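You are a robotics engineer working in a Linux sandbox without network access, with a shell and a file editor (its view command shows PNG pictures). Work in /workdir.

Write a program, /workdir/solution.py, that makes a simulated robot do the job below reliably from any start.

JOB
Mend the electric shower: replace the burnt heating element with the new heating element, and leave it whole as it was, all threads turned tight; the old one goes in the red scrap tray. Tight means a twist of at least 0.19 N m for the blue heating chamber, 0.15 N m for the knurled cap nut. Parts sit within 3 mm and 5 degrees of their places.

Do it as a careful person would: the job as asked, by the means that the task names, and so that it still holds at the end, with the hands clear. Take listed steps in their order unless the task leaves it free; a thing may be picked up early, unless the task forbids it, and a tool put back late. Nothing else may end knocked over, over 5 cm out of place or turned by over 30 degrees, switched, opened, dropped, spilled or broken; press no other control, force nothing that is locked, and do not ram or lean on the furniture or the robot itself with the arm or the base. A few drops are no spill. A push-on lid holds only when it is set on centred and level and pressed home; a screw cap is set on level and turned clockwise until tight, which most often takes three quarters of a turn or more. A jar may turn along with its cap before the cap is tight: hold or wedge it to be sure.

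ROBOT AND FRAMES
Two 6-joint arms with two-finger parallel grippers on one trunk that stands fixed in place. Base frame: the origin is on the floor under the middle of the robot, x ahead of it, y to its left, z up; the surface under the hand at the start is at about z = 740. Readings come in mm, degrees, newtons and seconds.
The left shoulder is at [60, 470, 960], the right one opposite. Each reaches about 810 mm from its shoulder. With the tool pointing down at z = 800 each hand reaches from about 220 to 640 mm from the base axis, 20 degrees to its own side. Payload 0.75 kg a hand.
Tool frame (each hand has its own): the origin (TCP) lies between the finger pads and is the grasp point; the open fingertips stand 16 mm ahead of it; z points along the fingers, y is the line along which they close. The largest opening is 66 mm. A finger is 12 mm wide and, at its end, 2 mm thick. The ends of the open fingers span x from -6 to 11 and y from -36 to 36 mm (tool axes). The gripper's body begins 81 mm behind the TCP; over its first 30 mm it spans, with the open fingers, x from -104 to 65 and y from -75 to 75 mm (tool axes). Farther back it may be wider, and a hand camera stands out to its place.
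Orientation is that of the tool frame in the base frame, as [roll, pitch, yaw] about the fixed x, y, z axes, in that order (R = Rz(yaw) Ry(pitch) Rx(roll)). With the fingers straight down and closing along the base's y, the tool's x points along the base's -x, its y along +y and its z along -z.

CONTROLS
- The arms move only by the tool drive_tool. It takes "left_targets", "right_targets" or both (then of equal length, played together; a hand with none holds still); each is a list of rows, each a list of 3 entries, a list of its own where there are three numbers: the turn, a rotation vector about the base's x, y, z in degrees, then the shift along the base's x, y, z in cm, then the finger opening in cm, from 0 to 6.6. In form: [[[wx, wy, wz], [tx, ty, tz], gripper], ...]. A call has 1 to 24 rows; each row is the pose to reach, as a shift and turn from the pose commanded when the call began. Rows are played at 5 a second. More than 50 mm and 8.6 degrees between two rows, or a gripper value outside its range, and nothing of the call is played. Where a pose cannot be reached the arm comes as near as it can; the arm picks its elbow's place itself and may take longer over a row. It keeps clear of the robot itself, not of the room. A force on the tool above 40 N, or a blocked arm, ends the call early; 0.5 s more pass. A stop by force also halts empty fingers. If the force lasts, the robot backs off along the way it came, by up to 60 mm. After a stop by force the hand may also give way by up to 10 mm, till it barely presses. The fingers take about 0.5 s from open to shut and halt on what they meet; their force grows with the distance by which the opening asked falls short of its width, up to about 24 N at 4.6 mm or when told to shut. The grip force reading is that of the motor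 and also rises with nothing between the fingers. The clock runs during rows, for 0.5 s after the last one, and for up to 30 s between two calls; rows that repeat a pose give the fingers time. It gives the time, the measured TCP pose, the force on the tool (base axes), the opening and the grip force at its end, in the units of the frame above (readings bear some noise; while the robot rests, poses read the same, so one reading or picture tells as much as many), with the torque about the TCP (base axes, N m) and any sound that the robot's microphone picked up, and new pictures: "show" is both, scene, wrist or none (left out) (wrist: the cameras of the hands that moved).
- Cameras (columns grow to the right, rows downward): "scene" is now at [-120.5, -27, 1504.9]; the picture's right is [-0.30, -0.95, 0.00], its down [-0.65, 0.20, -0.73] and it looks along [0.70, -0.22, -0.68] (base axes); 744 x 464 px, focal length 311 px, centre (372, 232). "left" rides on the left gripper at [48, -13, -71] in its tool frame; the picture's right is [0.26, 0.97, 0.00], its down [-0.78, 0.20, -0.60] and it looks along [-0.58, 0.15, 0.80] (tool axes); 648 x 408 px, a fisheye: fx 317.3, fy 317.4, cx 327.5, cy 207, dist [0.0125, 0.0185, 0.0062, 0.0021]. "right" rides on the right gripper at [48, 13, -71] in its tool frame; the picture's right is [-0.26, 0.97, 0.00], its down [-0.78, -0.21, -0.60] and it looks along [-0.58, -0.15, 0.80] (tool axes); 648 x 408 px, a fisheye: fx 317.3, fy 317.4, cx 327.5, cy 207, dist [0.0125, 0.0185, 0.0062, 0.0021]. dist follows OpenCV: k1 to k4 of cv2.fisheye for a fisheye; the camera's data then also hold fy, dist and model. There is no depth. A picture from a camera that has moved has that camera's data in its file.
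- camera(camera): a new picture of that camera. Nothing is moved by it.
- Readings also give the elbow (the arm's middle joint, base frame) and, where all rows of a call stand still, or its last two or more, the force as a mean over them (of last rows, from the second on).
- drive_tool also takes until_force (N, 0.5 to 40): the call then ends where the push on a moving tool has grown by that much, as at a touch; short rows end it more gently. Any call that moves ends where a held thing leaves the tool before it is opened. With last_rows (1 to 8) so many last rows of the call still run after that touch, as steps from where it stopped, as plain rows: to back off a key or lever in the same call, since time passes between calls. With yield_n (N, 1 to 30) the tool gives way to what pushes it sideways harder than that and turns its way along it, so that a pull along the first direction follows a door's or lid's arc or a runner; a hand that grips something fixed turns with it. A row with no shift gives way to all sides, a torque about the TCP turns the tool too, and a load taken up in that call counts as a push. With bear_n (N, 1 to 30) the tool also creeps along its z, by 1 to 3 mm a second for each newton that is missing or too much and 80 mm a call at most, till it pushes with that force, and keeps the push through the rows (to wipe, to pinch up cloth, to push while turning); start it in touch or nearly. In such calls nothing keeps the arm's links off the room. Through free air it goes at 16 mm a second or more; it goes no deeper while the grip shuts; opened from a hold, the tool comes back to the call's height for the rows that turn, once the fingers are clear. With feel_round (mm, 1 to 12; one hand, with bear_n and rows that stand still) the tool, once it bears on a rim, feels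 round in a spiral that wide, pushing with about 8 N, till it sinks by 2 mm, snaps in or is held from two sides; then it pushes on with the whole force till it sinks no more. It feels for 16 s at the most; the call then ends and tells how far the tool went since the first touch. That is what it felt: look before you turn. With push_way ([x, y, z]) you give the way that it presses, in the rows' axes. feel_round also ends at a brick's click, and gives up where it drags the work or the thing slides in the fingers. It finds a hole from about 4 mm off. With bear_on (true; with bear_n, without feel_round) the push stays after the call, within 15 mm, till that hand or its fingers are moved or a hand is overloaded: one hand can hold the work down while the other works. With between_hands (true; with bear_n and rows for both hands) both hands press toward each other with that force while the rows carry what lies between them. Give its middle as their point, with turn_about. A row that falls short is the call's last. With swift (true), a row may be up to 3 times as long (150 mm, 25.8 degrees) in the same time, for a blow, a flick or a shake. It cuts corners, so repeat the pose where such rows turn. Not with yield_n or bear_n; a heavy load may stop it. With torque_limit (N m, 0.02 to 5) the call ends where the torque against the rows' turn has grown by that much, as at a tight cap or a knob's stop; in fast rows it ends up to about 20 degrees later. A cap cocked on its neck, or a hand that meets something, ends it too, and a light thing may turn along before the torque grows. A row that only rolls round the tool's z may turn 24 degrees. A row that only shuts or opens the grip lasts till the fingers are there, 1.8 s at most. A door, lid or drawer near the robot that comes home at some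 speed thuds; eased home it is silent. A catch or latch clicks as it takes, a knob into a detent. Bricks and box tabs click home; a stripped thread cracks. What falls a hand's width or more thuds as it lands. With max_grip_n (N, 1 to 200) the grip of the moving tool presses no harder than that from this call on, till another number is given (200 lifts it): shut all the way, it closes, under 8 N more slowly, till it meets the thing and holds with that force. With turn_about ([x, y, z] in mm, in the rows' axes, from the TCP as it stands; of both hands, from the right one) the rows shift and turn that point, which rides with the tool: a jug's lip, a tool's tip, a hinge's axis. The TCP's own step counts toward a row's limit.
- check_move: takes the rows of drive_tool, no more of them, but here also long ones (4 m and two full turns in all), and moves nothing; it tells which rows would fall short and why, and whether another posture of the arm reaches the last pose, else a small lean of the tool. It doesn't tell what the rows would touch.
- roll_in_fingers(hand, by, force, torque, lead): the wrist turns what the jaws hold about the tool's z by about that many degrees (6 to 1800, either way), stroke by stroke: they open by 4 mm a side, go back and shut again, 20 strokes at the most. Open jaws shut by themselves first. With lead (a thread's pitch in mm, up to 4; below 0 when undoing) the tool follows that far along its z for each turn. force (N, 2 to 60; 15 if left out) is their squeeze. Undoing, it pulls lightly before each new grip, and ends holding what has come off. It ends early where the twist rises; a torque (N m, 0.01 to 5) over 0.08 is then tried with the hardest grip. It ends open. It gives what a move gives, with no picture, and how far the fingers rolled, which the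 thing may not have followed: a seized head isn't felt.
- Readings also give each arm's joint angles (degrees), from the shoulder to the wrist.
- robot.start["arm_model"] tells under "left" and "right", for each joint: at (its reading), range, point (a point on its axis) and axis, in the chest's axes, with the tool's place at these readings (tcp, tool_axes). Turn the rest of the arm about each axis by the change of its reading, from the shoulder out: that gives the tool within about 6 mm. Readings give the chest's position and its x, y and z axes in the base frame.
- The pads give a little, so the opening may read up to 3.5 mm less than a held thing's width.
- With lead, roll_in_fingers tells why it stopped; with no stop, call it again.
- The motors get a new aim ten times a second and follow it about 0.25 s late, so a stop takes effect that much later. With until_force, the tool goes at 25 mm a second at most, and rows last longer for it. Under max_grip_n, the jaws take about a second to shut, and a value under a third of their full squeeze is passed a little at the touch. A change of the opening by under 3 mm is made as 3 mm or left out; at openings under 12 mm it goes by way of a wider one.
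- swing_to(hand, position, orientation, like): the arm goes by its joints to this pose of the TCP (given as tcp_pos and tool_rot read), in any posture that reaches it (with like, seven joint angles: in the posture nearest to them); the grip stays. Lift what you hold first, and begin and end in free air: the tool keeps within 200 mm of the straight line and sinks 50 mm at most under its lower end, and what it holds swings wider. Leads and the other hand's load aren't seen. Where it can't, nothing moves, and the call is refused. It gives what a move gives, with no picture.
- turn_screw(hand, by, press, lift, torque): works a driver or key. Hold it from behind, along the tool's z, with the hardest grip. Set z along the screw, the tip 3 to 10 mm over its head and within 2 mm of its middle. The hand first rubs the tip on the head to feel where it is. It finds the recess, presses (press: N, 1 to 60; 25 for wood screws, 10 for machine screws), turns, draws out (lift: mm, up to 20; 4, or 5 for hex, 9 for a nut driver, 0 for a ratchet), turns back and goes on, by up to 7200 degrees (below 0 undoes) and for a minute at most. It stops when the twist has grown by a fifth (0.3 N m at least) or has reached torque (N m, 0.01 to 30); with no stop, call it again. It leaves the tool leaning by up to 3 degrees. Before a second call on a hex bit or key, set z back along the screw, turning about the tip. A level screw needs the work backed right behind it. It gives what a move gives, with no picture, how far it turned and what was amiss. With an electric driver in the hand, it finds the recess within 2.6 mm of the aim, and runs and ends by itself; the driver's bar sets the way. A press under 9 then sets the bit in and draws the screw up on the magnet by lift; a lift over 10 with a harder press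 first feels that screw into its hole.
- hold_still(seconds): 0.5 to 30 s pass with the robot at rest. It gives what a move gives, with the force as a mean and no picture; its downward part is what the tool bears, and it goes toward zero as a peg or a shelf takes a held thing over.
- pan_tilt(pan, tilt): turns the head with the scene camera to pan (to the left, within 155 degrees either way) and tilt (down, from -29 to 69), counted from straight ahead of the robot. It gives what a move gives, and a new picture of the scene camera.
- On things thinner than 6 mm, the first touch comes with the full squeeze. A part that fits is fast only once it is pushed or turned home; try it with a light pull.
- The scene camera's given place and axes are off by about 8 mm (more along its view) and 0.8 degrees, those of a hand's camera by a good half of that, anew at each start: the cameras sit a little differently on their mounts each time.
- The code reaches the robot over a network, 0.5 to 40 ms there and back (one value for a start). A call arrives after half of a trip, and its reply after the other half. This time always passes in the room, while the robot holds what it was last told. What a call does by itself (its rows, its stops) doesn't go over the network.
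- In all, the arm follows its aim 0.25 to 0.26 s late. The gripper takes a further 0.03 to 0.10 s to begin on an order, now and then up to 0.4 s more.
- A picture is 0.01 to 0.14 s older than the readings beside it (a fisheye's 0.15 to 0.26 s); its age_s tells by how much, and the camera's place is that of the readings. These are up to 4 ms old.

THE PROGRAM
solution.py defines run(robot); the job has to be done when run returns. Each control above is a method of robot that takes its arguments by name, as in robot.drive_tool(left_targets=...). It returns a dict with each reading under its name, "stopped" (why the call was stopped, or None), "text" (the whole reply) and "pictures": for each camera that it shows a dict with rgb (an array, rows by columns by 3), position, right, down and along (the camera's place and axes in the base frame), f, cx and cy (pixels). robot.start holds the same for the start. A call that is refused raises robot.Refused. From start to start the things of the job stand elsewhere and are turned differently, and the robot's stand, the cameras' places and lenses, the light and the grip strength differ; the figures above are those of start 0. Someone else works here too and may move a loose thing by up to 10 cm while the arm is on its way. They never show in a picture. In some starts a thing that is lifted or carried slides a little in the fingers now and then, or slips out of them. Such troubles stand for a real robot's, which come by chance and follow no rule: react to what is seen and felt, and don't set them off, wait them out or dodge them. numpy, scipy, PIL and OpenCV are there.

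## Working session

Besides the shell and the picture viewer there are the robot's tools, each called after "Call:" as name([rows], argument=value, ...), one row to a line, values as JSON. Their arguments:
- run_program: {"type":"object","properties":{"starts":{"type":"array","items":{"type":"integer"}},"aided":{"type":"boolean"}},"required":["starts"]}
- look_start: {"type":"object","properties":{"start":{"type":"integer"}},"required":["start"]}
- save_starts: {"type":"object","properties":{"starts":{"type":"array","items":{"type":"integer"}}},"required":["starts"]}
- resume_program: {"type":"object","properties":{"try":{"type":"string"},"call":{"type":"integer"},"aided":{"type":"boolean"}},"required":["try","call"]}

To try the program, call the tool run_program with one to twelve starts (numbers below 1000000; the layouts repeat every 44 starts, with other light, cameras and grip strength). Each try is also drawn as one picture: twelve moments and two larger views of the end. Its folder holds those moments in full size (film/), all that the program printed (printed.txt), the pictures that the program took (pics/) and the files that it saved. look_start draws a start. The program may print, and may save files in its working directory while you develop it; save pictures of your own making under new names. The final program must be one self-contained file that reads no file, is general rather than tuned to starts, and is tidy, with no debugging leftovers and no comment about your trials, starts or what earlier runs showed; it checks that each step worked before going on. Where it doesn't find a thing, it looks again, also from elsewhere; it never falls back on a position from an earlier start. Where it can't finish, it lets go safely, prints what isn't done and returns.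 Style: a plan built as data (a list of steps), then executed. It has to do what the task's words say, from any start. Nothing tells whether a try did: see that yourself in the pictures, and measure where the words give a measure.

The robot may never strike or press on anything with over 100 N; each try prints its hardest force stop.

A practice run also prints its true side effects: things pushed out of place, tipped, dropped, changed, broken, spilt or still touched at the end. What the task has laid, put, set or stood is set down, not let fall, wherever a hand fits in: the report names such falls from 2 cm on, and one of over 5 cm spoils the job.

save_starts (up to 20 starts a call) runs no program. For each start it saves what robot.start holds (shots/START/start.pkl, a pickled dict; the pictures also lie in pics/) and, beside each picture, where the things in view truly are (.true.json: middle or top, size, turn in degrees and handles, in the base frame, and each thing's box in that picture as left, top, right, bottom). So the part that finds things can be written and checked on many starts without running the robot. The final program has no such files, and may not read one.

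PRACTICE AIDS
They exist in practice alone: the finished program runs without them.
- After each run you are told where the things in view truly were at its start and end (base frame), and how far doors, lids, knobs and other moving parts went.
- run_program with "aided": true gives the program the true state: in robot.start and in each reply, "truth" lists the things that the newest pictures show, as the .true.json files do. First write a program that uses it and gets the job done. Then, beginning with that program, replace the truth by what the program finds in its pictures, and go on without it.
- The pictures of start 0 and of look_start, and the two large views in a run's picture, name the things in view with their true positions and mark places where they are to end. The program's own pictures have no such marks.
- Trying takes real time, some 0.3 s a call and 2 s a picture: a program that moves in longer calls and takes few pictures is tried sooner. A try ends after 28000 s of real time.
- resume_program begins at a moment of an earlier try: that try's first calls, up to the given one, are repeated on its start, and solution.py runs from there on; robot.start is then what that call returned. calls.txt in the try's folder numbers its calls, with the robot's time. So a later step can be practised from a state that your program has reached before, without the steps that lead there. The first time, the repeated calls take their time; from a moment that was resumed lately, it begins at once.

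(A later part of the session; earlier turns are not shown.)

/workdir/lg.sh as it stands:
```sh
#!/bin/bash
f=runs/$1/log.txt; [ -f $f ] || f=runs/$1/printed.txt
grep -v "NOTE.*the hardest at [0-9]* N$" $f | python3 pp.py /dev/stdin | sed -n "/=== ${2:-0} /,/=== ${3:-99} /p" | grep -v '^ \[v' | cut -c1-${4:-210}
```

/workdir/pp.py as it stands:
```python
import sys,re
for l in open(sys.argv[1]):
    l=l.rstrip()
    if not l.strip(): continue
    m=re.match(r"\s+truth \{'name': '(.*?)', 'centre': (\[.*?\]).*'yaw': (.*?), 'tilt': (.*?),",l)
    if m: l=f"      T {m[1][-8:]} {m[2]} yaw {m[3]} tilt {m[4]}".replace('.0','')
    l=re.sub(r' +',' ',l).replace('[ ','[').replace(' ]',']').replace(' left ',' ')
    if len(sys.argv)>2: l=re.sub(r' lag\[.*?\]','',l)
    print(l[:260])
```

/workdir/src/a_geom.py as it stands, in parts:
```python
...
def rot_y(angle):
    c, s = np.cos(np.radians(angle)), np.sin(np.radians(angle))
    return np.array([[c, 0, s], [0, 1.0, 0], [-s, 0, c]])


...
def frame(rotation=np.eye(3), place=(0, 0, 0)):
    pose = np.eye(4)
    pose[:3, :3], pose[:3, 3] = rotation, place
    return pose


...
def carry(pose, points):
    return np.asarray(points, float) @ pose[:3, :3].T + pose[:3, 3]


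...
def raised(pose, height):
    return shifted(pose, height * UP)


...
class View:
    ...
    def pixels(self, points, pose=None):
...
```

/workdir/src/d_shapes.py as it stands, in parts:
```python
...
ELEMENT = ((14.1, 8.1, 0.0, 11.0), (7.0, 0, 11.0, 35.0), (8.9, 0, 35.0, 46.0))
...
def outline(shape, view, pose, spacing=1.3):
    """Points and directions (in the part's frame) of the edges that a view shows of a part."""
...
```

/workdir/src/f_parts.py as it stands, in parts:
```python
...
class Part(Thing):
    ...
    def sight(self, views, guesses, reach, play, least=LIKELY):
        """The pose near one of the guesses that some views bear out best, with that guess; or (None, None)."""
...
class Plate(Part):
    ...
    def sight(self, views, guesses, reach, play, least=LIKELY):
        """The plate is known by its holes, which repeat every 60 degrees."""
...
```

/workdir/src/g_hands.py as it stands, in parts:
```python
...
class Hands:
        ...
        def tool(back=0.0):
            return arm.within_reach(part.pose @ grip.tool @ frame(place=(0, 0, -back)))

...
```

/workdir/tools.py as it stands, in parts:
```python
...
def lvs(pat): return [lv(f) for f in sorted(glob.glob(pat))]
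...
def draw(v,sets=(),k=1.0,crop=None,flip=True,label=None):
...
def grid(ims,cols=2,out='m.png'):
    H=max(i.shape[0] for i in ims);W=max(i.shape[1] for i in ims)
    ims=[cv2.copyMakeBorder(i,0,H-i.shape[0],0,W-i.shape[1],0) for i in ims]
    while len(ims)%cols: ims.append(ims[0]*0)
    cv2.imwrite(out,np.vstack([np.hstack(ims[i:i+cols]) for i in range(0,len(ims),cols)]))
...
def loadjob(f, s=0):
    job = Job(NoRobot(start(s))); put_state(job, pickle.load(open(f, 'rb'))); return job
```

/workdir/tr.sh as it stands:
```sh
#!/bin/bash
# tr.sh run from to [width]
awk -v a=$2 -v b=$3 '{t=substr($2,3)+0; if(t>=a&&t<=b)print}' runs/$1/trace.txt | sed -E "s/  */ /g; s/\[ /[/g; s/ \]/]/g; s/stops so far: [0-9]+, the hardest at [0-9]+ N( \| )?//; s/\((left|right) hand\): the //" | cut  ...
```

```bash
cd /workdir; ./lg.sh 027_start101 3 4 170 | head -40; ./lg.sh 027_start101 9 11 170 | head -40
```

```text
=== 3 stand the new element ready: call 57 t=None cpu=3
tray 0.91 [312. -178.] 115.0
patches [(array([260., 42.]), -0.1, array([-0.11, -0.1 , -0.05])), (array([494., 172.]), 0.16, array([-0.13, -0.11, -0.07])), (array([552., -208.]), 0.2, array([-0.05, -0
 sight new element [(0.61, 0.02), (0.6, 0.02), (0.56, -0.11), (0.52, -0.11), (0.51, 0.02)] p[262.46 63.11 749.32] z[-0.39 -0.92 0.02] yaw-23.0
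 choose new element 100.8 ('left', 25, 'p[251.18 36.55 759.05] z[-0.2 -0.46 -0.87] yaw67.0', 36.0)
 sight new element [(0.74, 0.01), (0.73, 0.01), (0.62, 0.02)] p[262.68 63.12 748.91] z[-0.36 -0.93 0.01] yaw-21.3
trouble (stand the new element ready): the fingers did not get down beside the new element
tray 0.91 [312. -178.] 115.0
patches [(array([642., 752.]), 1.94, array([-0.19, -0.16, -0.09])), (array([728., 788.]), 2.5, array([-0.43, -0.39, -0.31])), (array([816., 838.]), 2.54, array([-0.34, -0
tray 0.92 [312. -178.] 115.0
patches [(array([644., 754.]), 1.99, array([-0.23, -0.19, -0.12])), (array([732., 790.]), 2.51, array([-0.44, -0.4 , -0.32])), (array([816., 838.]), 2.55, array([-0.35, -
 sight new element [(0.65, 0.02), (0.63, 0.02), (0.57, -0.11), (0.56, -0.11), (0.53, -0.11)] p[262.07 63.43 748.9] z[-0.37 -0.93 0.02] yaw-21.7
 choose new element 103.4 ('left', 25, 'p[251.41 36.62 758.62] z[-0.18 -0.46 -0.87] yaw68.3', 36.0)
 sight new element [(0.81, 0.01), (0.8, 0.02), (0.79, 0.02)] p[262.29 62.99 748.9] z[-0.37 -0.93 0.01] yaw-21.4
 gripped [0.18 0.93 2.34] t=137.6 p[251.94 37.05 766.43] tilt[-10.62 -26.75] F[-0.5 1. -1.2] T[-0.07 -0.07 0.08] w16.0
 NOTE 141.5 stopped in row 5 (left hand): the held thing the tool; the commanded pose is now the measured one
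trouble (stand the new element ready): the new element slipped from the fingers
tray 0.91 [312. -178.] 115.0
patches [(array([274., 72.]), -0.49, array([-0.1 , -0.09, -0.03])), (array([760., 802.]), 1.9, array([-0.05, -0.02, 0.04])), (array([672., 764.]), 1.94, array([0.08, 0.13
 sight new element [(0.78, 0.02), (0.74, 0.02), (0.73, 0.02), (0.51, 1.0), (0.43, -0.11)] p[260.16 56.22 749.92] z[0.51 0.86 0.02] yaw149.3
 choose new element 25.3 ('left', 0, 'p[283.12 94.82 758.68] z[-0.36 -0.61 -0.71] yaw59.3', 38.0)
 sight new element [(0.74, 0.03), (0.57, 0.03), (0.38, 0.03)] p[262.03 56.67 749.11] z[0.5 0.87 0.03] yaw150.1
 gripped [-0.27 -1.06 1.46] t=178.3 p[284.16 94.53 759.79] tilt[-20.26 -35.12] F[-0.8 0.1 -0.1] T[0.01 -0.03 0.06] w16.2
 sight new element [(0.67, 1.0)] p[384.77 146.19 771.1] z[0.01 -0. 1.] yaw100.6
 hold changed by [-0.34 0.38 -0.85 -0.02 0.5 0.57]
 set down [374.73 142.09 784.86] True t=191.4 p[375.75 140.21 785.96] tilt[39.63 6.19] F[-4. 5.4 10.7] T[0. 0.19 -0.03] w16.2
done: stand the new element ready
=== 4 take off the cap nut: call 130 t=194.6 cpu=15
=== 9 plug in the new element: call 270 t=None cpu=25
 sight new element [(0.79, 1.0), (0.76, 1.0), (0.73, 1.0)] p[385.88 141.63 741.55] z[0. 0. 1.] yaw98.2
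 gripped [-0.91 1.52 -0.49] t=447.8 p[383.1 142.95 784.07] tilt[-0.69 -0.1] F[0.5 0.4 -0.4] T[-0.02 0. 0.04] w16.4
 sight new element [(0.45, 1.0)] p[365.37 -10.27 826.87] z[0.02 0.03 1.] yaw87.9
 sight new element [(0.55, 0.89), (0.53, 1.0), (0.53, 1.0), (0.52, 1.0), (0.5, 0.99)] p[344.21 -8.42 834.7] z[0.45 -0.02 0.89] yaw87.2
 hold changed by [-22.39 0.97 7.07 0.78 26.49 -1.47]
 over [368.13 -10.37 828.74] t=464.7 p[368.55 -10.72 840.88] tilt[24.95 -0.49] F[0.8 -3.1 -2.1] T[0.04 0. 0.04] w16.6
 on 828.7 t=466.1 p[366.98 -11.76 838.71] tilt[25.43 -0.62] F[-0.9 -0.3 6.7] T[0.1 0.05 0.09] w16.6
 sight new element [(0.51, 1.0)] p[365.61 -11.68 797.77] z[-0. 0. 1.] yaw88.8
 sight new element [(0.6, 0.98), (0.57, 0.98), (0.54, 0.98), (0.47, 0.96), (0.36, 0.92)] p[361.37 -11. 800.37] z[0.19 0.01 0.98] yaw89.4
 hold changed by [-4.23 0.96 2.4 -0.42 11.36 0.54]
 NOTE 472.0 the tool went since the first touch: [-7.5, 1.4, -4.2]
 felt t=472.0 p[359.6 -10.18 834.25] tilt[25.53 -0.61] F[-2.7 2.1 8.1] T[0.02 -0.07 0.04] w16.6
 sight new element [(0.61, 0.98)] p[366.54 -3.78 808.56] z[0.19 0.01 0.98] yaw91.1
 hold changed by [0.8 -0.6 -0.04 -0.43 -1.25 0.95]
 over [364.7 -11.41 826.62] t=484.1 p[364.41 -11.03 837.74] tilt[33.9 -0.33] F[0.1 -1. 4.] T[0.02 -0.02 0.06] w16.6
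 on 826.6 t=485.2 p[365.25 -11.65 838.01] tilt[33.9 -0.25] F[-5.8 10. 8.5] T[0.17 0. 0.02] w16.6
 sight new element [(0.52, 1.0)] p[367.16 -10.72 799.4] z[-0.01 0. 1.] yaw88.9
 sight new element [(0.6, 1.0), (0.52, 1.0), (0.5, 0.99), (0.4, 0.95), (0.35, 0.99)] p[367.51 -9.65 802.24] z[-0.01 -0.01 1.] yaw89.2
 hold changed by [0.43 0.85 2.9 0.35 -0.41 0.36]
 NOTE 503.1 the tool went since the first touch: [13.2, 2.2, -0.4]
 felt t=503.1 p[378.31 -9.67 837.68] tilt[34.79 -1.3] F[0.3 -0.7 12.8] T[0.22 -0.04 0.08] w16.6
 sight new element [(0.61, 1.0)] p[359.09 -5.56 799.44] z[0.02 -0.01 1.] yaw90.0
 hold changed by [-0.18 -0.47 0.12 -0.48 0.03 0.19]
 over [364.65 -11.86 823.61] t=514.8 p[365.23 -11.56 835.41] tilt[33.3 -0.95] F[-3.2 5.3 10.7] T[0.16 -0.05 0.05] w16.6
 on 823.6 t=516.1 p[365.21 -11.74 835.52] tilt[33.32 -0.81] F[-5.2 9. 9.3] T[0.1 0.03 0.02] w16.6
 sight new element [(0.55, 1.0)] p[368.14 -10.81 799.47] z[-0.01 0.02 1.] yaw90.2
 sight new element [(0.69, 0.99), (0.55, 1.0), (0.5, 0.99), (0.31, 0.93), (0.27, 0.91)] p[371.8 -14.44 787.19] z[-0.11 0.02 0.99] yaw89.1
 hold changed by [4.89 -3.83 -12.7 -0.6 -6.18 -0.07]
 pressed False t=524.0 p[347.52 -10.83 810.21] tilt[32.91 0.47] F[-8.3 3. 33.1] T[-0.61 0.8 0.2] w16.0
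 sight new element [(0.31, 1.0)] p[365.95 -10.77 787.85] z[0.01 0.01 1.] yaw88.4
 seated? None
 sight new element [(0.35, 1.0), (0.31, 1.0), (0.29, 1.0), (0.29, 1.0)] p[364.1 -5.96 793.42] z[0.03 0.04 1.] yaw89.6
 seated?? None
done: plug in the new element
=== 10 screw on the heating chamber: call 346 t=None cpu=28
 sight heating chamber [(0.79, 1.0)] p[263.61 117.55 740.8] z[0. -0.01 1.] yaw180.0
 gripped [-0.02 0.68 1.11] t=545.6 p[263.71 118.02 789.92] tilt[0.03 0.16] F[0.2 -0.1 0.] T[-0.07 0. 0.02] w53.8
 sight heating chamber [(0.74, 1.0)] p[366.17 -8.05 841.02] z[0.01 -0.01 1.] yaw-165.3
 hold changed by [0.1 1.18 -0.28 0.47 0.28 -0.]
```

```bash
cd /workdir && ./lg.sh 027_start54 10 11 190 | head -60
```

```text
=== 10 screw on the heating chamber: call 346 t=None cpu=46
 sight heating chamber [(0.79, 1.0)] p[325. 180.83 740.58] z[0. -0.01 1.] yaw-100.0
 gripped [0.82 -0.07 -0.64] t=575.3 p[325.83 180.55 787.94] tilt[0.03 0.1] F[0.2 -1.5 0.3] T[0.07 0.03 0.04] w54.0
 NOTE 579.2 heard: thud | stopped in row 9 (left hand): the held thing the tool; the commanded pose is now the measured one
 NOTE 579.9 heard: thud
trouble (screw on the heating chamber): the heating chamber slipped from the fingers
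 NOTE 580.6 heard: thud
tray 0.79 [488. -114.] 0.0
patches [(array([772., 838.]), 3.13, array([0.74, 0.41, 0.16]))]
tray 0.79 [488. -114.] 0.0
patches [(array([690., 790.]), 2.7, array([0.65, 0.31, 0.02])), (array([772., 838.]), 3.13, array([0.74, 0.42, 0.17]))]
 sight heating chamber [(0.43, -0.01), (0.42, -0.01), (0.28, 0.0), (0.25, 0.0), (0.19, 1.0)] p[358.19 55.82 769.09] z[0.02 1. -0.01] yaw-91.0
 sight heating chamber [(0.37, 0.08), (0.34, 0.06), (0.32, 0.0), (0.32, -0.02), (0.32, 0.72)] p[331.31 80.66 746.91] z[1. -0.01 0.08] yaw-0.6
 sight heating chamber [(0.5, -0.0), (0.38, -0.0), (0.37, 0.0), (0.27, -0.0), (0.24, 1.0)] p[340.04 86.94 767.08] z[1. -0.01 -0.] yaw179.1
 sight heating chamber [(0.4, -0.06), (0.35, 0.03), (0.32, -0.04), (0.32, 0.72), (0.31, 0.92)] p[359.65 106.25 768.98] z[-0.03 -1. -0.06] yaw43.3
 sight heating chamber [(0.39, 0.0), (0.32, 0.0), (0.26, -0.0), (0.2, 1.0), (0.15, 0.0)] p[356.1 83.96 767.34] z[1. -0.02 0.] yaw-2.4
 sight heating chamber [(0.41, 0.01), (0.34, -0.05), (0.33, 0.91), (0.3, 0.43), (0.29, 0.6)] p[480.72 78.91 755.09] z[-1. 0.03 0.01] yaw152.6
 sight heating chamber [(0.38, -0.0), (0.34, -0.0), (0.3, 0.0), (0.25, 1.0), (0.25, 0.0)] p[489.12 81.98 766.45] z[-1. 0.03 -0.] yaw-1.5
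 sight heating chamber [(0.36, 0.15), (0.35, 0.77), (0.35, 0.37), (0.34, 0.12), (0.34, 0.12)] p[442.91 108.34 762.88] z[-0.02 -0.99 0.15] yaw-93.6
 sight heating chamber [(0.59, 0.01), (0.41, 0.0), (0.35, 1.0), (0.29, -0.0), (0.28, 0.0)] p[430.41 81.87 767.57] z[1. -0.02 0.01] yaw-1.3
 choose heating chamber inf None
trouble (screw on the heating chamber): no hand can get at the heating chamber
tray 0.78 [488. -112.] 0.0
patches [(array([696., 792.]), 2.45, array([0.26, -0.07, -0.36])), (array([778., 838.]), 2.85, array([0.51, 0.18, -0.07]))]
tray 0.78 [488. -114.] 0.0
patches [(array([690., 790.]), 2.43, array([0.28, -0.06, -0.35])), (array([774., 838.]), 2.77, array([0.47, 0.14, -0.1]))]
 sight heating chamber [(0.56, -0.02), (0.28, 0.0), (0.23, 0.01), (0.23, 0.0), (0.15, 1.0)] p[358.42 55.91 767.75] z[0.03 1. -0.02] yaw-91.6
 sight heating chamber [(0.39, 0.07), (0.33, 0.72), (0.32, 0.01), (0.32, -0.06), (0.32, -0.06)] p[331.17 80.98 747.55] z[1. -0.01 0.07] yaw-0.8
 sight heating chamber [(0.49, -0.0), (0.38, -0.0), (0.35, 0.0), (0.3, 0.0), (0.22, 1.0)] p[339.18 86.33 765.9] z[1. -0.01 -0.] yaw179.3
 sight heating chamber [(0.34, 0.74), (0.33, 0.92), (0.33, 0.03), (0.33, -0.06), (0.31, 0.89)] p[350.42 53.45 724.59] z[0.15 0.65 0.74] yaw82.4
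 sight heating chamber [(0.37, -0.0), (0.29, -0.0), (0.21, 1.0), (0.2, -0.0), (0.19, 0.0)] p[356.48 83.93 767.71] z[1. -0.02 -0.] yaw175.5
 sight heating chamber [(0.4, -0.01), (0.3, 0.74), (0.3, -0.02), (0.29, 0.9), (0.29, 0.61)] p[481.07 78.84 755.09] z[-1. 0.02 -0.01] yaw10.0
 sight heating chamber [(0.37, 0.0), (0.33, 0.0), (0.32, -0.0), (0.27, 0.0), (0.25, 1.0)] p[489.82 82. 766.81] z[-1. 0.03 0.] yaw177.6
 sight heating chamber [(0.42, 0.16), (0.37, -0.16), (0.34, -0.02), (0.34, 0.38), (0.34, 0.74)] p[441.56 108.91 766.13] z[-0.02 -0.99 0.16] yaw-93.4
 sight heating chamber [(0.61, 0.0), (0.4, 0.0), (0.33, 1.0), (0.3, -0.0), (0.28, 0.0)] p[430.56 81.7 767.74] z[1. -0.02 0.] yaw-1.3
 choose heating chamber inf None
trouble (screw on the heating chamber): no hand can get at the heating chamber
tray 0.79 [488. -112.] 0.0
patches [(array([702., 792.]), 2.45, array([0.29, -0.04, -0.33])), (array([778., 838.]), 2.84, array([0.51, 0.18, -0.06]))]
tray 0.79 [488. -112.] 0.0
patches [(array([704., 794.]), 2.46, array([0.28, -0.05, -0.34])), (array([780., 838.]), 2.86, array([0.54, 0.21, -0.04]))]
 sight heating chamber [(0.58, -0.02), (0.23, 0.01), (0.23, 0.0), (0.22, -0.0), (0.12, 1.0)] p[358.54 55.64 767.87] z[0.03 1. -0.02] yaw-91.6
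 choose heating chamber 61.3 ('left', 0, 'p[359.81 103.03 770.93] z[-0.02 -0.71 -0.71] yaw-91.5', 66.0)
 sight heating chamber [(0.28, -0.0)] p[367.43 55.63 769.31] z[0.02 1. -0.] yaw-91.2
trouble (screw on the heating chamber): the heating chamber is not where it was
tray 0.79 [488. -114.] 0.0
patches [(array([690., 790.]), 2.57, array([0.19, -0.15, -0.44])), (array([774., 838.]), 2.73, array([0.31, -0.01, -0.26]))]
tray 0.79 [488. -112.] 0.0
patches [(array([690., 790.]), 2.56, array([0.19, -0.14, -0.43])), (array([770., 838.]), 2.76, array([0.28, -0.05, -0.3]))]
 sight heating chamber [(0.51, -0.0), (0.44, -0.0), (0.39, 0.0), (0.36, -0.0), (0.26, 1.0)] p[359.4 104.87 767.59] z[-0.02 -1. -0.] yaw88.9
 sight heating chamber [(0.35, 0.72), (0.34, 0.03), (0.33, 0.72), (0.33, -0.03), (0.32, -0.11)] p[348.62 52.47 725.81] z[0.18 0.67 0.72] yaw79.9
 sight heating chamber [(0.35, 0.0), (0.27, 0.0), (0.23, -0.0), (0.22, -0.0), (0.15, 1.0)] p[465.25 83.86 766.49] z[-1. 0.02 0.] yaw178.4
 sight heating chamber [(0.42, 0.04), (0.37, -0.02), (0.35, 0.04), (0.35, 0.93), (0.34, 0.04)] p[483.64 77.04 761.57] z[-1. 0.02 0.04] yaw167.9
 sight heating chamber [(0.42, -0.0), (0.32, 0.0), (0.3, -0.0), (0.25, 0.0), (0.23, 1.0)] p[483.59 82.26 766.98] z[-1. 0.03 -0.] yaw-1.8
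 sight heating chamber [(0.39, 0.16), (0.35, -0.02), (0.34, 0.77), (0.34, 0.7), (0.33, 0.38)] p[441.78 108.81 765.71] z[-0.02 -0.99 0.16] yaw-93.3
 sight heating chamber [(0.61, 0.01), (0.4, -0.0), (0.3, 1.0), (0.29, -0.0), (0.26, 0.0)] p[430.44 81.81 767.85] z[1. -0.02 0.01] yaw-1.2
 choose heating chamber inf None
trouble (screw on the heating chamber): no hand can get at the heating chamber
tray 0.78 [488. -112.] 0.0
patches [(array([710., 806.]), 2.62, array([0.17, -0.16, -0.44])), (array([780., 838.]), 2.92, array([0.55, 0.22, -0.03]))]
```

```bash
cd /workdir && ./lg.sh 027_start57 3 4 170 | grep -v "^tray" | cut -c1-150 | head -50; ./tr.sh 027_start54 574 581 200 | cut -c1-150; ls runs/027_start101/v*s09* | head -3
```

```text
=== 3 stand the new element ready: call 54 t=None cpu=3
patches [(array([496., 172.]), 0.16, array([-0.12, -0.11, -0.07])), (array([552., -212.]), 0.24, array([-0.06, -0.06, -0.02])), (array([510., 60.]), 0
 sight new element [(0.51, 0.02), (0.51, 1.0), (0.49, 0.02), (0.49, 1.0), (0.47, -0.11)] p[495.06 187.7 747.8] z[0.14 -0.99 0.02] yaw8.3
 sight new element [(0.48, 0.89), (0.47, -0.01), (0.45, 0.9), (0.45, 0.9), (0.45, 0.47)] p[486.84 170.62 740.91] z[-0.46 0.08 0.89] yaw-86.8
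patches [(array([496., 172.]), 0.16, array([-0.12, -0.11, -0.08])), (array([552., -216.]), 0.19, array([-0.04, -0.03, 0.01])), (array([510., 60.]), 0.
 sight new element [(0.54, 1.0), (0.5, 0.02), (0.46, -0.11), (0.45, -0.11), (0.43, 1.0)] p[491.02 179.12 740.27] z[0. -0.01 1.] yaw8.7
 sight new element [(0.48, 0.75), (0.48, 0.0), (0.46, 1.0), (0.45, 0.89), (0.45, 0.89)] p[519.65 139.41 754.49] z[-0.66 0.03 0.75] yaw175.5
 sight new element [(0.36, -0.11), (0.36, 1.0), (0.36, 1.0), (0.33, 1.0), (0.33, -0.11)] p[539.06 -230.54 755.4] z[0.09 0.99 -0.11] yaw-95.6
 sight new element [(0.38, -0.02), (0.37, 0.9), (0.36, 0.99), (0.36, 0.07), (0.35, 0.42)] p[529.58 -193.3 772.37] z[-0.1 0.99 -0.02] yaw-0.5
 sight new element [(0.32, -0.11), (0.26, 0.02), (0.25, 1.0), (0.23, 0.02), (0.22, 1.0)] p[498.72 88.22 754.34] z[0.21 -0.97 -0.11] yaw102.4
 sight new element [(0.48, 0.75), (0.47, 0.71), (0.46, 0.72), (0.46, 0.85), (0.42, 0.73)] p[485.93 93.58 732.71] z[-0.66 -0.1 0.75] yaw-82.8
 sight new element [(0.38, -0.11), (0.37, 0.02), (0.37, -0.11), (0.34, 0.02), (0.33, 1.0)] p[298.44 -84.98 754.86] z[0.03 0.99 -0.11] yaw-91.4
 sight new element [(0.47, 0.49), (0.46, 0.49), (0.43, 0.49), (0.43, 0.43), (0.39, 0.44)] p[285.38 -29.41 743.59] z[0.87 -0.01 0.49] yaw88.6
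 sight new element [(0.37, -0.11), (0.27, 0.02), (0.27, 0.02), (0.27, 0.02), (0.26, -0.11)] p[317. 21.27 755.54] z[0.96 0.25 -0.11] yaw-165.7
 sight new element [(0.43, 0.88), (0.41, 0.89), (0.39, 0.87), (0.38, 0.67), (0.35, 0.11)] p[352.03 26.47 739.66] z[-0.3 0.38 0.88] yaw-145.4
 sight new element [(0.23, -0.11), (0.23, -0.11), (0.2, -0.11), (0.2, 1.0), (0.2, 0.02)] p[408.18 -27.71 755.7] z[0.94 -0.33 -0.11] yaw160.9
 sight new element [(0.32, 1.0), (0.32, 1.0), (0.32, 1.0), (0.31, 1.0), (0.28, 0.34)] p[427.51 -78.44 741.1] z[-0.03 -0.01 1.] yaw-0.9
 sight new element [(0.39, -0.11), (0.35, 0.02), (0.33, 1.0), (0.32, 1.0), (0.31, 0.02)] p[298.71 63.88 755.24] z[0.1 -0.99 -0.11] yaw96.2
 sight new element [(0.43, 0.92), (0.42, 0.85), (0.42, 0.89), (0.41, 0.92), (0.39, 0.06)] p[336.4 7.48 728.46] z[-0.32 0.22 0.92] yaw-133.2
 sight new element [(0.47, -0.12), (0.35, -0.11), (0.34, -0.11), (0.33, -0.11), (0.32, 0.02)] p[422.18 19.27 756.01] z[-0.02 0.99 -0.12] yaw-89.9
 sight new element [(0.37, 0.92), (0.36, 0.46), (0.36, 0.92), (0.36, -0.13), (0.35, -0.1)] p[437.51 49.71 745.17] z[-0.39 0.02 0.92] yaw-91.3
 sight new element [(0.41, 1.0), (0.4, 1.0), (0.36, 0.02), (0.35, -0.11), (0.25, 1.0)] p[454.19 -8.82 740.21] z[0. 0.01 1.] yaw0.2
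 sight new element [(0.37, 0.65), (0.37, 0.36), (0.37, 0.68), (0.36, 0.72), (0.35, 0.49)] p[479.02 24.96 746.19] z[0.75 0.11 0.65] yaw95.9
trouble (stand the new element ready): the new element is nowhere to be seen
patches [(array([496., 172.]), 0.17, array([-0.12, -0.11, -0.07])), (array([550., -212.]), 0.22, array([-0.06, -0.06, -0.02])), (array([510., 60.]), 0
 sight new element [(0.51, 0.02), (0.49, 1.0), (0.47, 1.0), (0.47, -0.11), (0.45, 1.0)] p[494.66 188.06 747.58] z[0.16 -0.99 0.02] yaw9.3
 sight new element [(0.5, 0.89), (0.46, 1.0), (0.46, 1.0), (0.44, 0.74), (0.43, 0.89)] p[489.08 172.28 735.89] z[-0.46 0.01 0.89] yaw-84.9
patches [(array([496., 172.]), 0.15, array([-0.11, -0.1 , -0.07])), (array([552., -212.]), 0.22, array([-0.05, -0.05, -0.01])), (array([508., 62.]), 0
 sight new element [(0.52, 0.02), (0.49, 1.0), (0.47, 0.02), (0.47, 1.0), (0.45, 1.0)] p[485.31 197.37 748.1] z[0.15 -0.99 0.02] yaw8.4
 sight new element [(0.47, 0.75), (0.47, 0.89), (0.47, 1.0), (0.46, 0.03), (0.46, 0.99)] p[520.23 138.95 753.6] z[-0.66 0.03 0.75] yaw174.9
 sight new element [(0.38, -0.11), (0.36, 1.0), (0.35, 1.0), (0.33, -0.11), (0.32, -0.11)] p[538.88 -230.91 755.76] z[0.1 0.99 -0.11] yaw-96.1
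 sight new element [(0.38, 0.9), (0.37, 0.06), (0.36, 0.99), (0.36, 0.06), (0.35, -0.03)] p[551.43 -201.08 725.53] z[-0.44 -0.02 0.9] yaw-173.9
 sight new element [(0.29, 1.0), (0.29, 1.0), (0.28, -0.11), (0.27, 0.02), (0.26, 0.02)] p[489.81 79.92 739.77] z[0. 0. 1.] yaw60.4
 sight new element [(0.56, 0.76), (0.52, 0.72), (0.46, 0.74), (0.38, 0.72), (0.35, 0.9)] p[478.74 77.45 743.44] z[-0.64 -0.09 0.76] yaw-82.8
 sight new element [(0.38, -0.11), (0.33, -0.11), (0.33, 1.0), (0.33, 0.02), (0.32, 0.02)] p[298.17 -85.14 754.8] z[0.03 0.99 -0.11] yaw-91.6
 sight new element [(0.46, 0.44), (0.45, 0.49), (0.43, 0.48), (0.42, 0.49), (0.42, 0.68)] p[279.48 -40.79 750.36] z[0.85 0.29 0.44] yaw21.9
 sight new element [(0.3, -0.11), (0.27, 1.0), (0.26, -0.11), (0.25, 1.0), (0.25, -0.11)] p[318.62 21.12 755.6] z[0.96 0.27 -0.11] yaw-164.0
 sight new element [(0.42, 0.88), (0.4, 0.93), (0.39, 0.88), (0.38, 0.87), (0.38, 0.67)] p[351.91 25.25 738.46] z[-0.25 0.41 0.88] yaw-146.6
 sight new element [(0.27, 0.02), (0.22, 0.02), (0.22, -0.11), (0.21, -0.11), (0.2, 1.0)] p[413.91 -24.81 748.38] z[-1. -0.07 0.02] yaw-85.8
 sight new element [(0.32, 1.0), (0.31, 1.0), (0.3, 1.0), (0.29, 1.0), (0.28, -0.03)] p[427.39 -78.47 740.9] z[-0.02 -0.01 1.] yaw-0.8
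 sight new element [(0.4, -0.11), (0.39, 1.0), (0.36, 0.02), (0.34, 1.0), (0.34, 0.02)] p[298.59 64.23 755.19] z[0.1 -0.99 -0.11] yaw95.8
 sight new element [(0.41, 0.9), (0.4, 0.9), (0.39, 0.89), (0.39, 0.99), (0.39, 0.51)] p[337.9 6.76 729.6] z[-0.3 0.31 0.9] yaw-126.5
 sight new element [(0.38, -0.12), (0.38, -0.11), (0.35, 0.02), (0.32, 0.02), (0.32, -0.11)] p[395.63 19.72 755.4] z[-0.02 0.99 -0.12] yaw-88.9
 sight new element [(0.42, 0.86), (0.36, -0.1), (0.35, 0.91), (0.33, 0.43), (0.33, -0.09)] p[429.05 15.22 753.42] z[-0.3 0.42 0.86] yaw132.8
 sight new element [(0.49, -0.12), (0.48, 0.02), (0.47, 0.02), (0.42, 0.02), (0.36, -0.11)] p[303.1 -76.02 755.67] z[-0.04 -0.99 -0.12] yaw87.1
 sight new element [(0.42, -0.13), (0.42, -0.14), (0.41, 0.89), (0.4, 1.0), (0.4, 0.9)] p[314.76 -95.69 760.91] z[-0.81 -0.57 -0.13] yaw20.8
trouble (stand the new element ready): the new element is nowhere to be seen
patches [(array([496., 172.]), 0.16, array([-0.11, -0.1 , -0.07])), (array([552., -212.]), 0.22, array([-0.06, -0.05, -0.02])), (array([512., 58.]), 0
 sight new element [(0.54, 0.02), (0.53, 1.0), (0.53, 1.0), (0.51, 1.0), (0.49, 0.02)] p[486.81 197.44 746.98] z[0.14 -0.99 0.02] yaw7.9
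 sight new element [(0.51, -0.03), (0.49, 0.89), (0.48, 0.88), (0.44, 1.0), (0.44, 1.0)] p[477.98 175.52 764.4] z[0.15 -0.99 -0.03] yaw14.9
#353 t=575.3 l n2 p[325.83 180.55 787.94] z[0. 0. -1.] j[47.5 26.2 110. -5.4 42.5 144.2] lag[0.01 1.02 0.32 -0.16 0.01 0.09] F[0.2 -1.5 0.3] T[0.07 0.
#354 t=577.0 l n6 p[325.3 181.47 802.46] z[-0. 0. -1.] j[47.4 24.3 109.8 -5.3 44.9 144.3] lag[-0.05 1.87 0.74 -0.08 -0.16 0.16] F[-0.2 0.6 -2.9] T[-0.
#355 t=579.2 l n16 p[363.9 122.88 910.32] z[-0. 0. -1.] j[48.7 24.7 84.7 -5.1 69.4 149.5] lag[0. 0. 0. 0. 0. 0.] F[-1.5 2.4 0.] T[-0.05 -0.05 -0.03] w
#356 t=579.9 l n1 p[363.96 122.77 910.42] z[-0. 0. -1.] j[48.8 24.7 84.6 -5.2 69.5 149.5] lag[0.05 1.02 0.25 -0.02 0.11 -0.01] F[-0.1 -0.2 -1.5] T[-0.
#357 t=580.6 l n1 p[364.12 122.61 910.6] z[-0. 0. -1.] j[48.8 24.7 84.6 -5.2 69.4 149.5] lag[0.02 1.01 0.26 0.03 0.06 -0.02] F[0.7 0. -0.9] T[-0.04 0.
runs/027_start101/v039_s09.pkl
runs/027_start101/v040_s09.pkl
runs/027_start101/v041_s09.pkl
```

```bash
cd /workdir && cat > t13.py <<'E'
from tools import *
V=lvs('runs/027_start101/v*_s09.pkl'); v=V[1]
job=loadjob('runs/027_start101/state_09.pkl'); part=job.new
g=v.tool@v.hold
p1=part.sight([v],[g],0,[2,2,2,3,3,4])[0]
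pads = np.array([2.5, 0, 7])
slid = [raised(v.tool @ frame(rot_y(angle), pads - rot_y(angle) @ pads) @ v.hold, -drop) for drop in (0, -3, 3, 6, 9,12) for angle in range(-24, 25, 6)]
p2 = part.sight([v], slid, 6, [2, 2, 2, 3, 3, 4])[0]
c=(v.pixels(carry(g,[0,0,23])),80)
W=lvs('runs/027_start57/v*_s03.pkl')
w=W[1]; c2=(w.pixels(np.array([258,45,750.])),80)
grid([draw(v,k=2.5,crop=c),draw(v,[carry(p1,outline(ELEMENT,v,p1)[0])],k=2.5,crop=c),draw(v,[carry(p2,outline(ELEMENT,v,p2)[0])],k=2.5,crop=c), draw(w,k=2.5,crop=c2), draw(W[2],k=2.5,crop=(W[2].pixels(np.array([258,45,750.])),80)),draw(V[2],k=2.5,crop=c)],3)
E
python3 t13.py
```

```text
   sight new element [(0.45, 1.0)] p[365.37 -10.27 826.87] z[0.02 0.03 1.  ] yaw87.9
   sight new element [(0.55, 0.89), (0.53, 1.0), (0.53, 1.0), (0.52, 1.0), (0.5, 0.99)] p[344.21  -8.42 834.7 ] z[ 0.45 -0.02  0.89] yaw87.2
```

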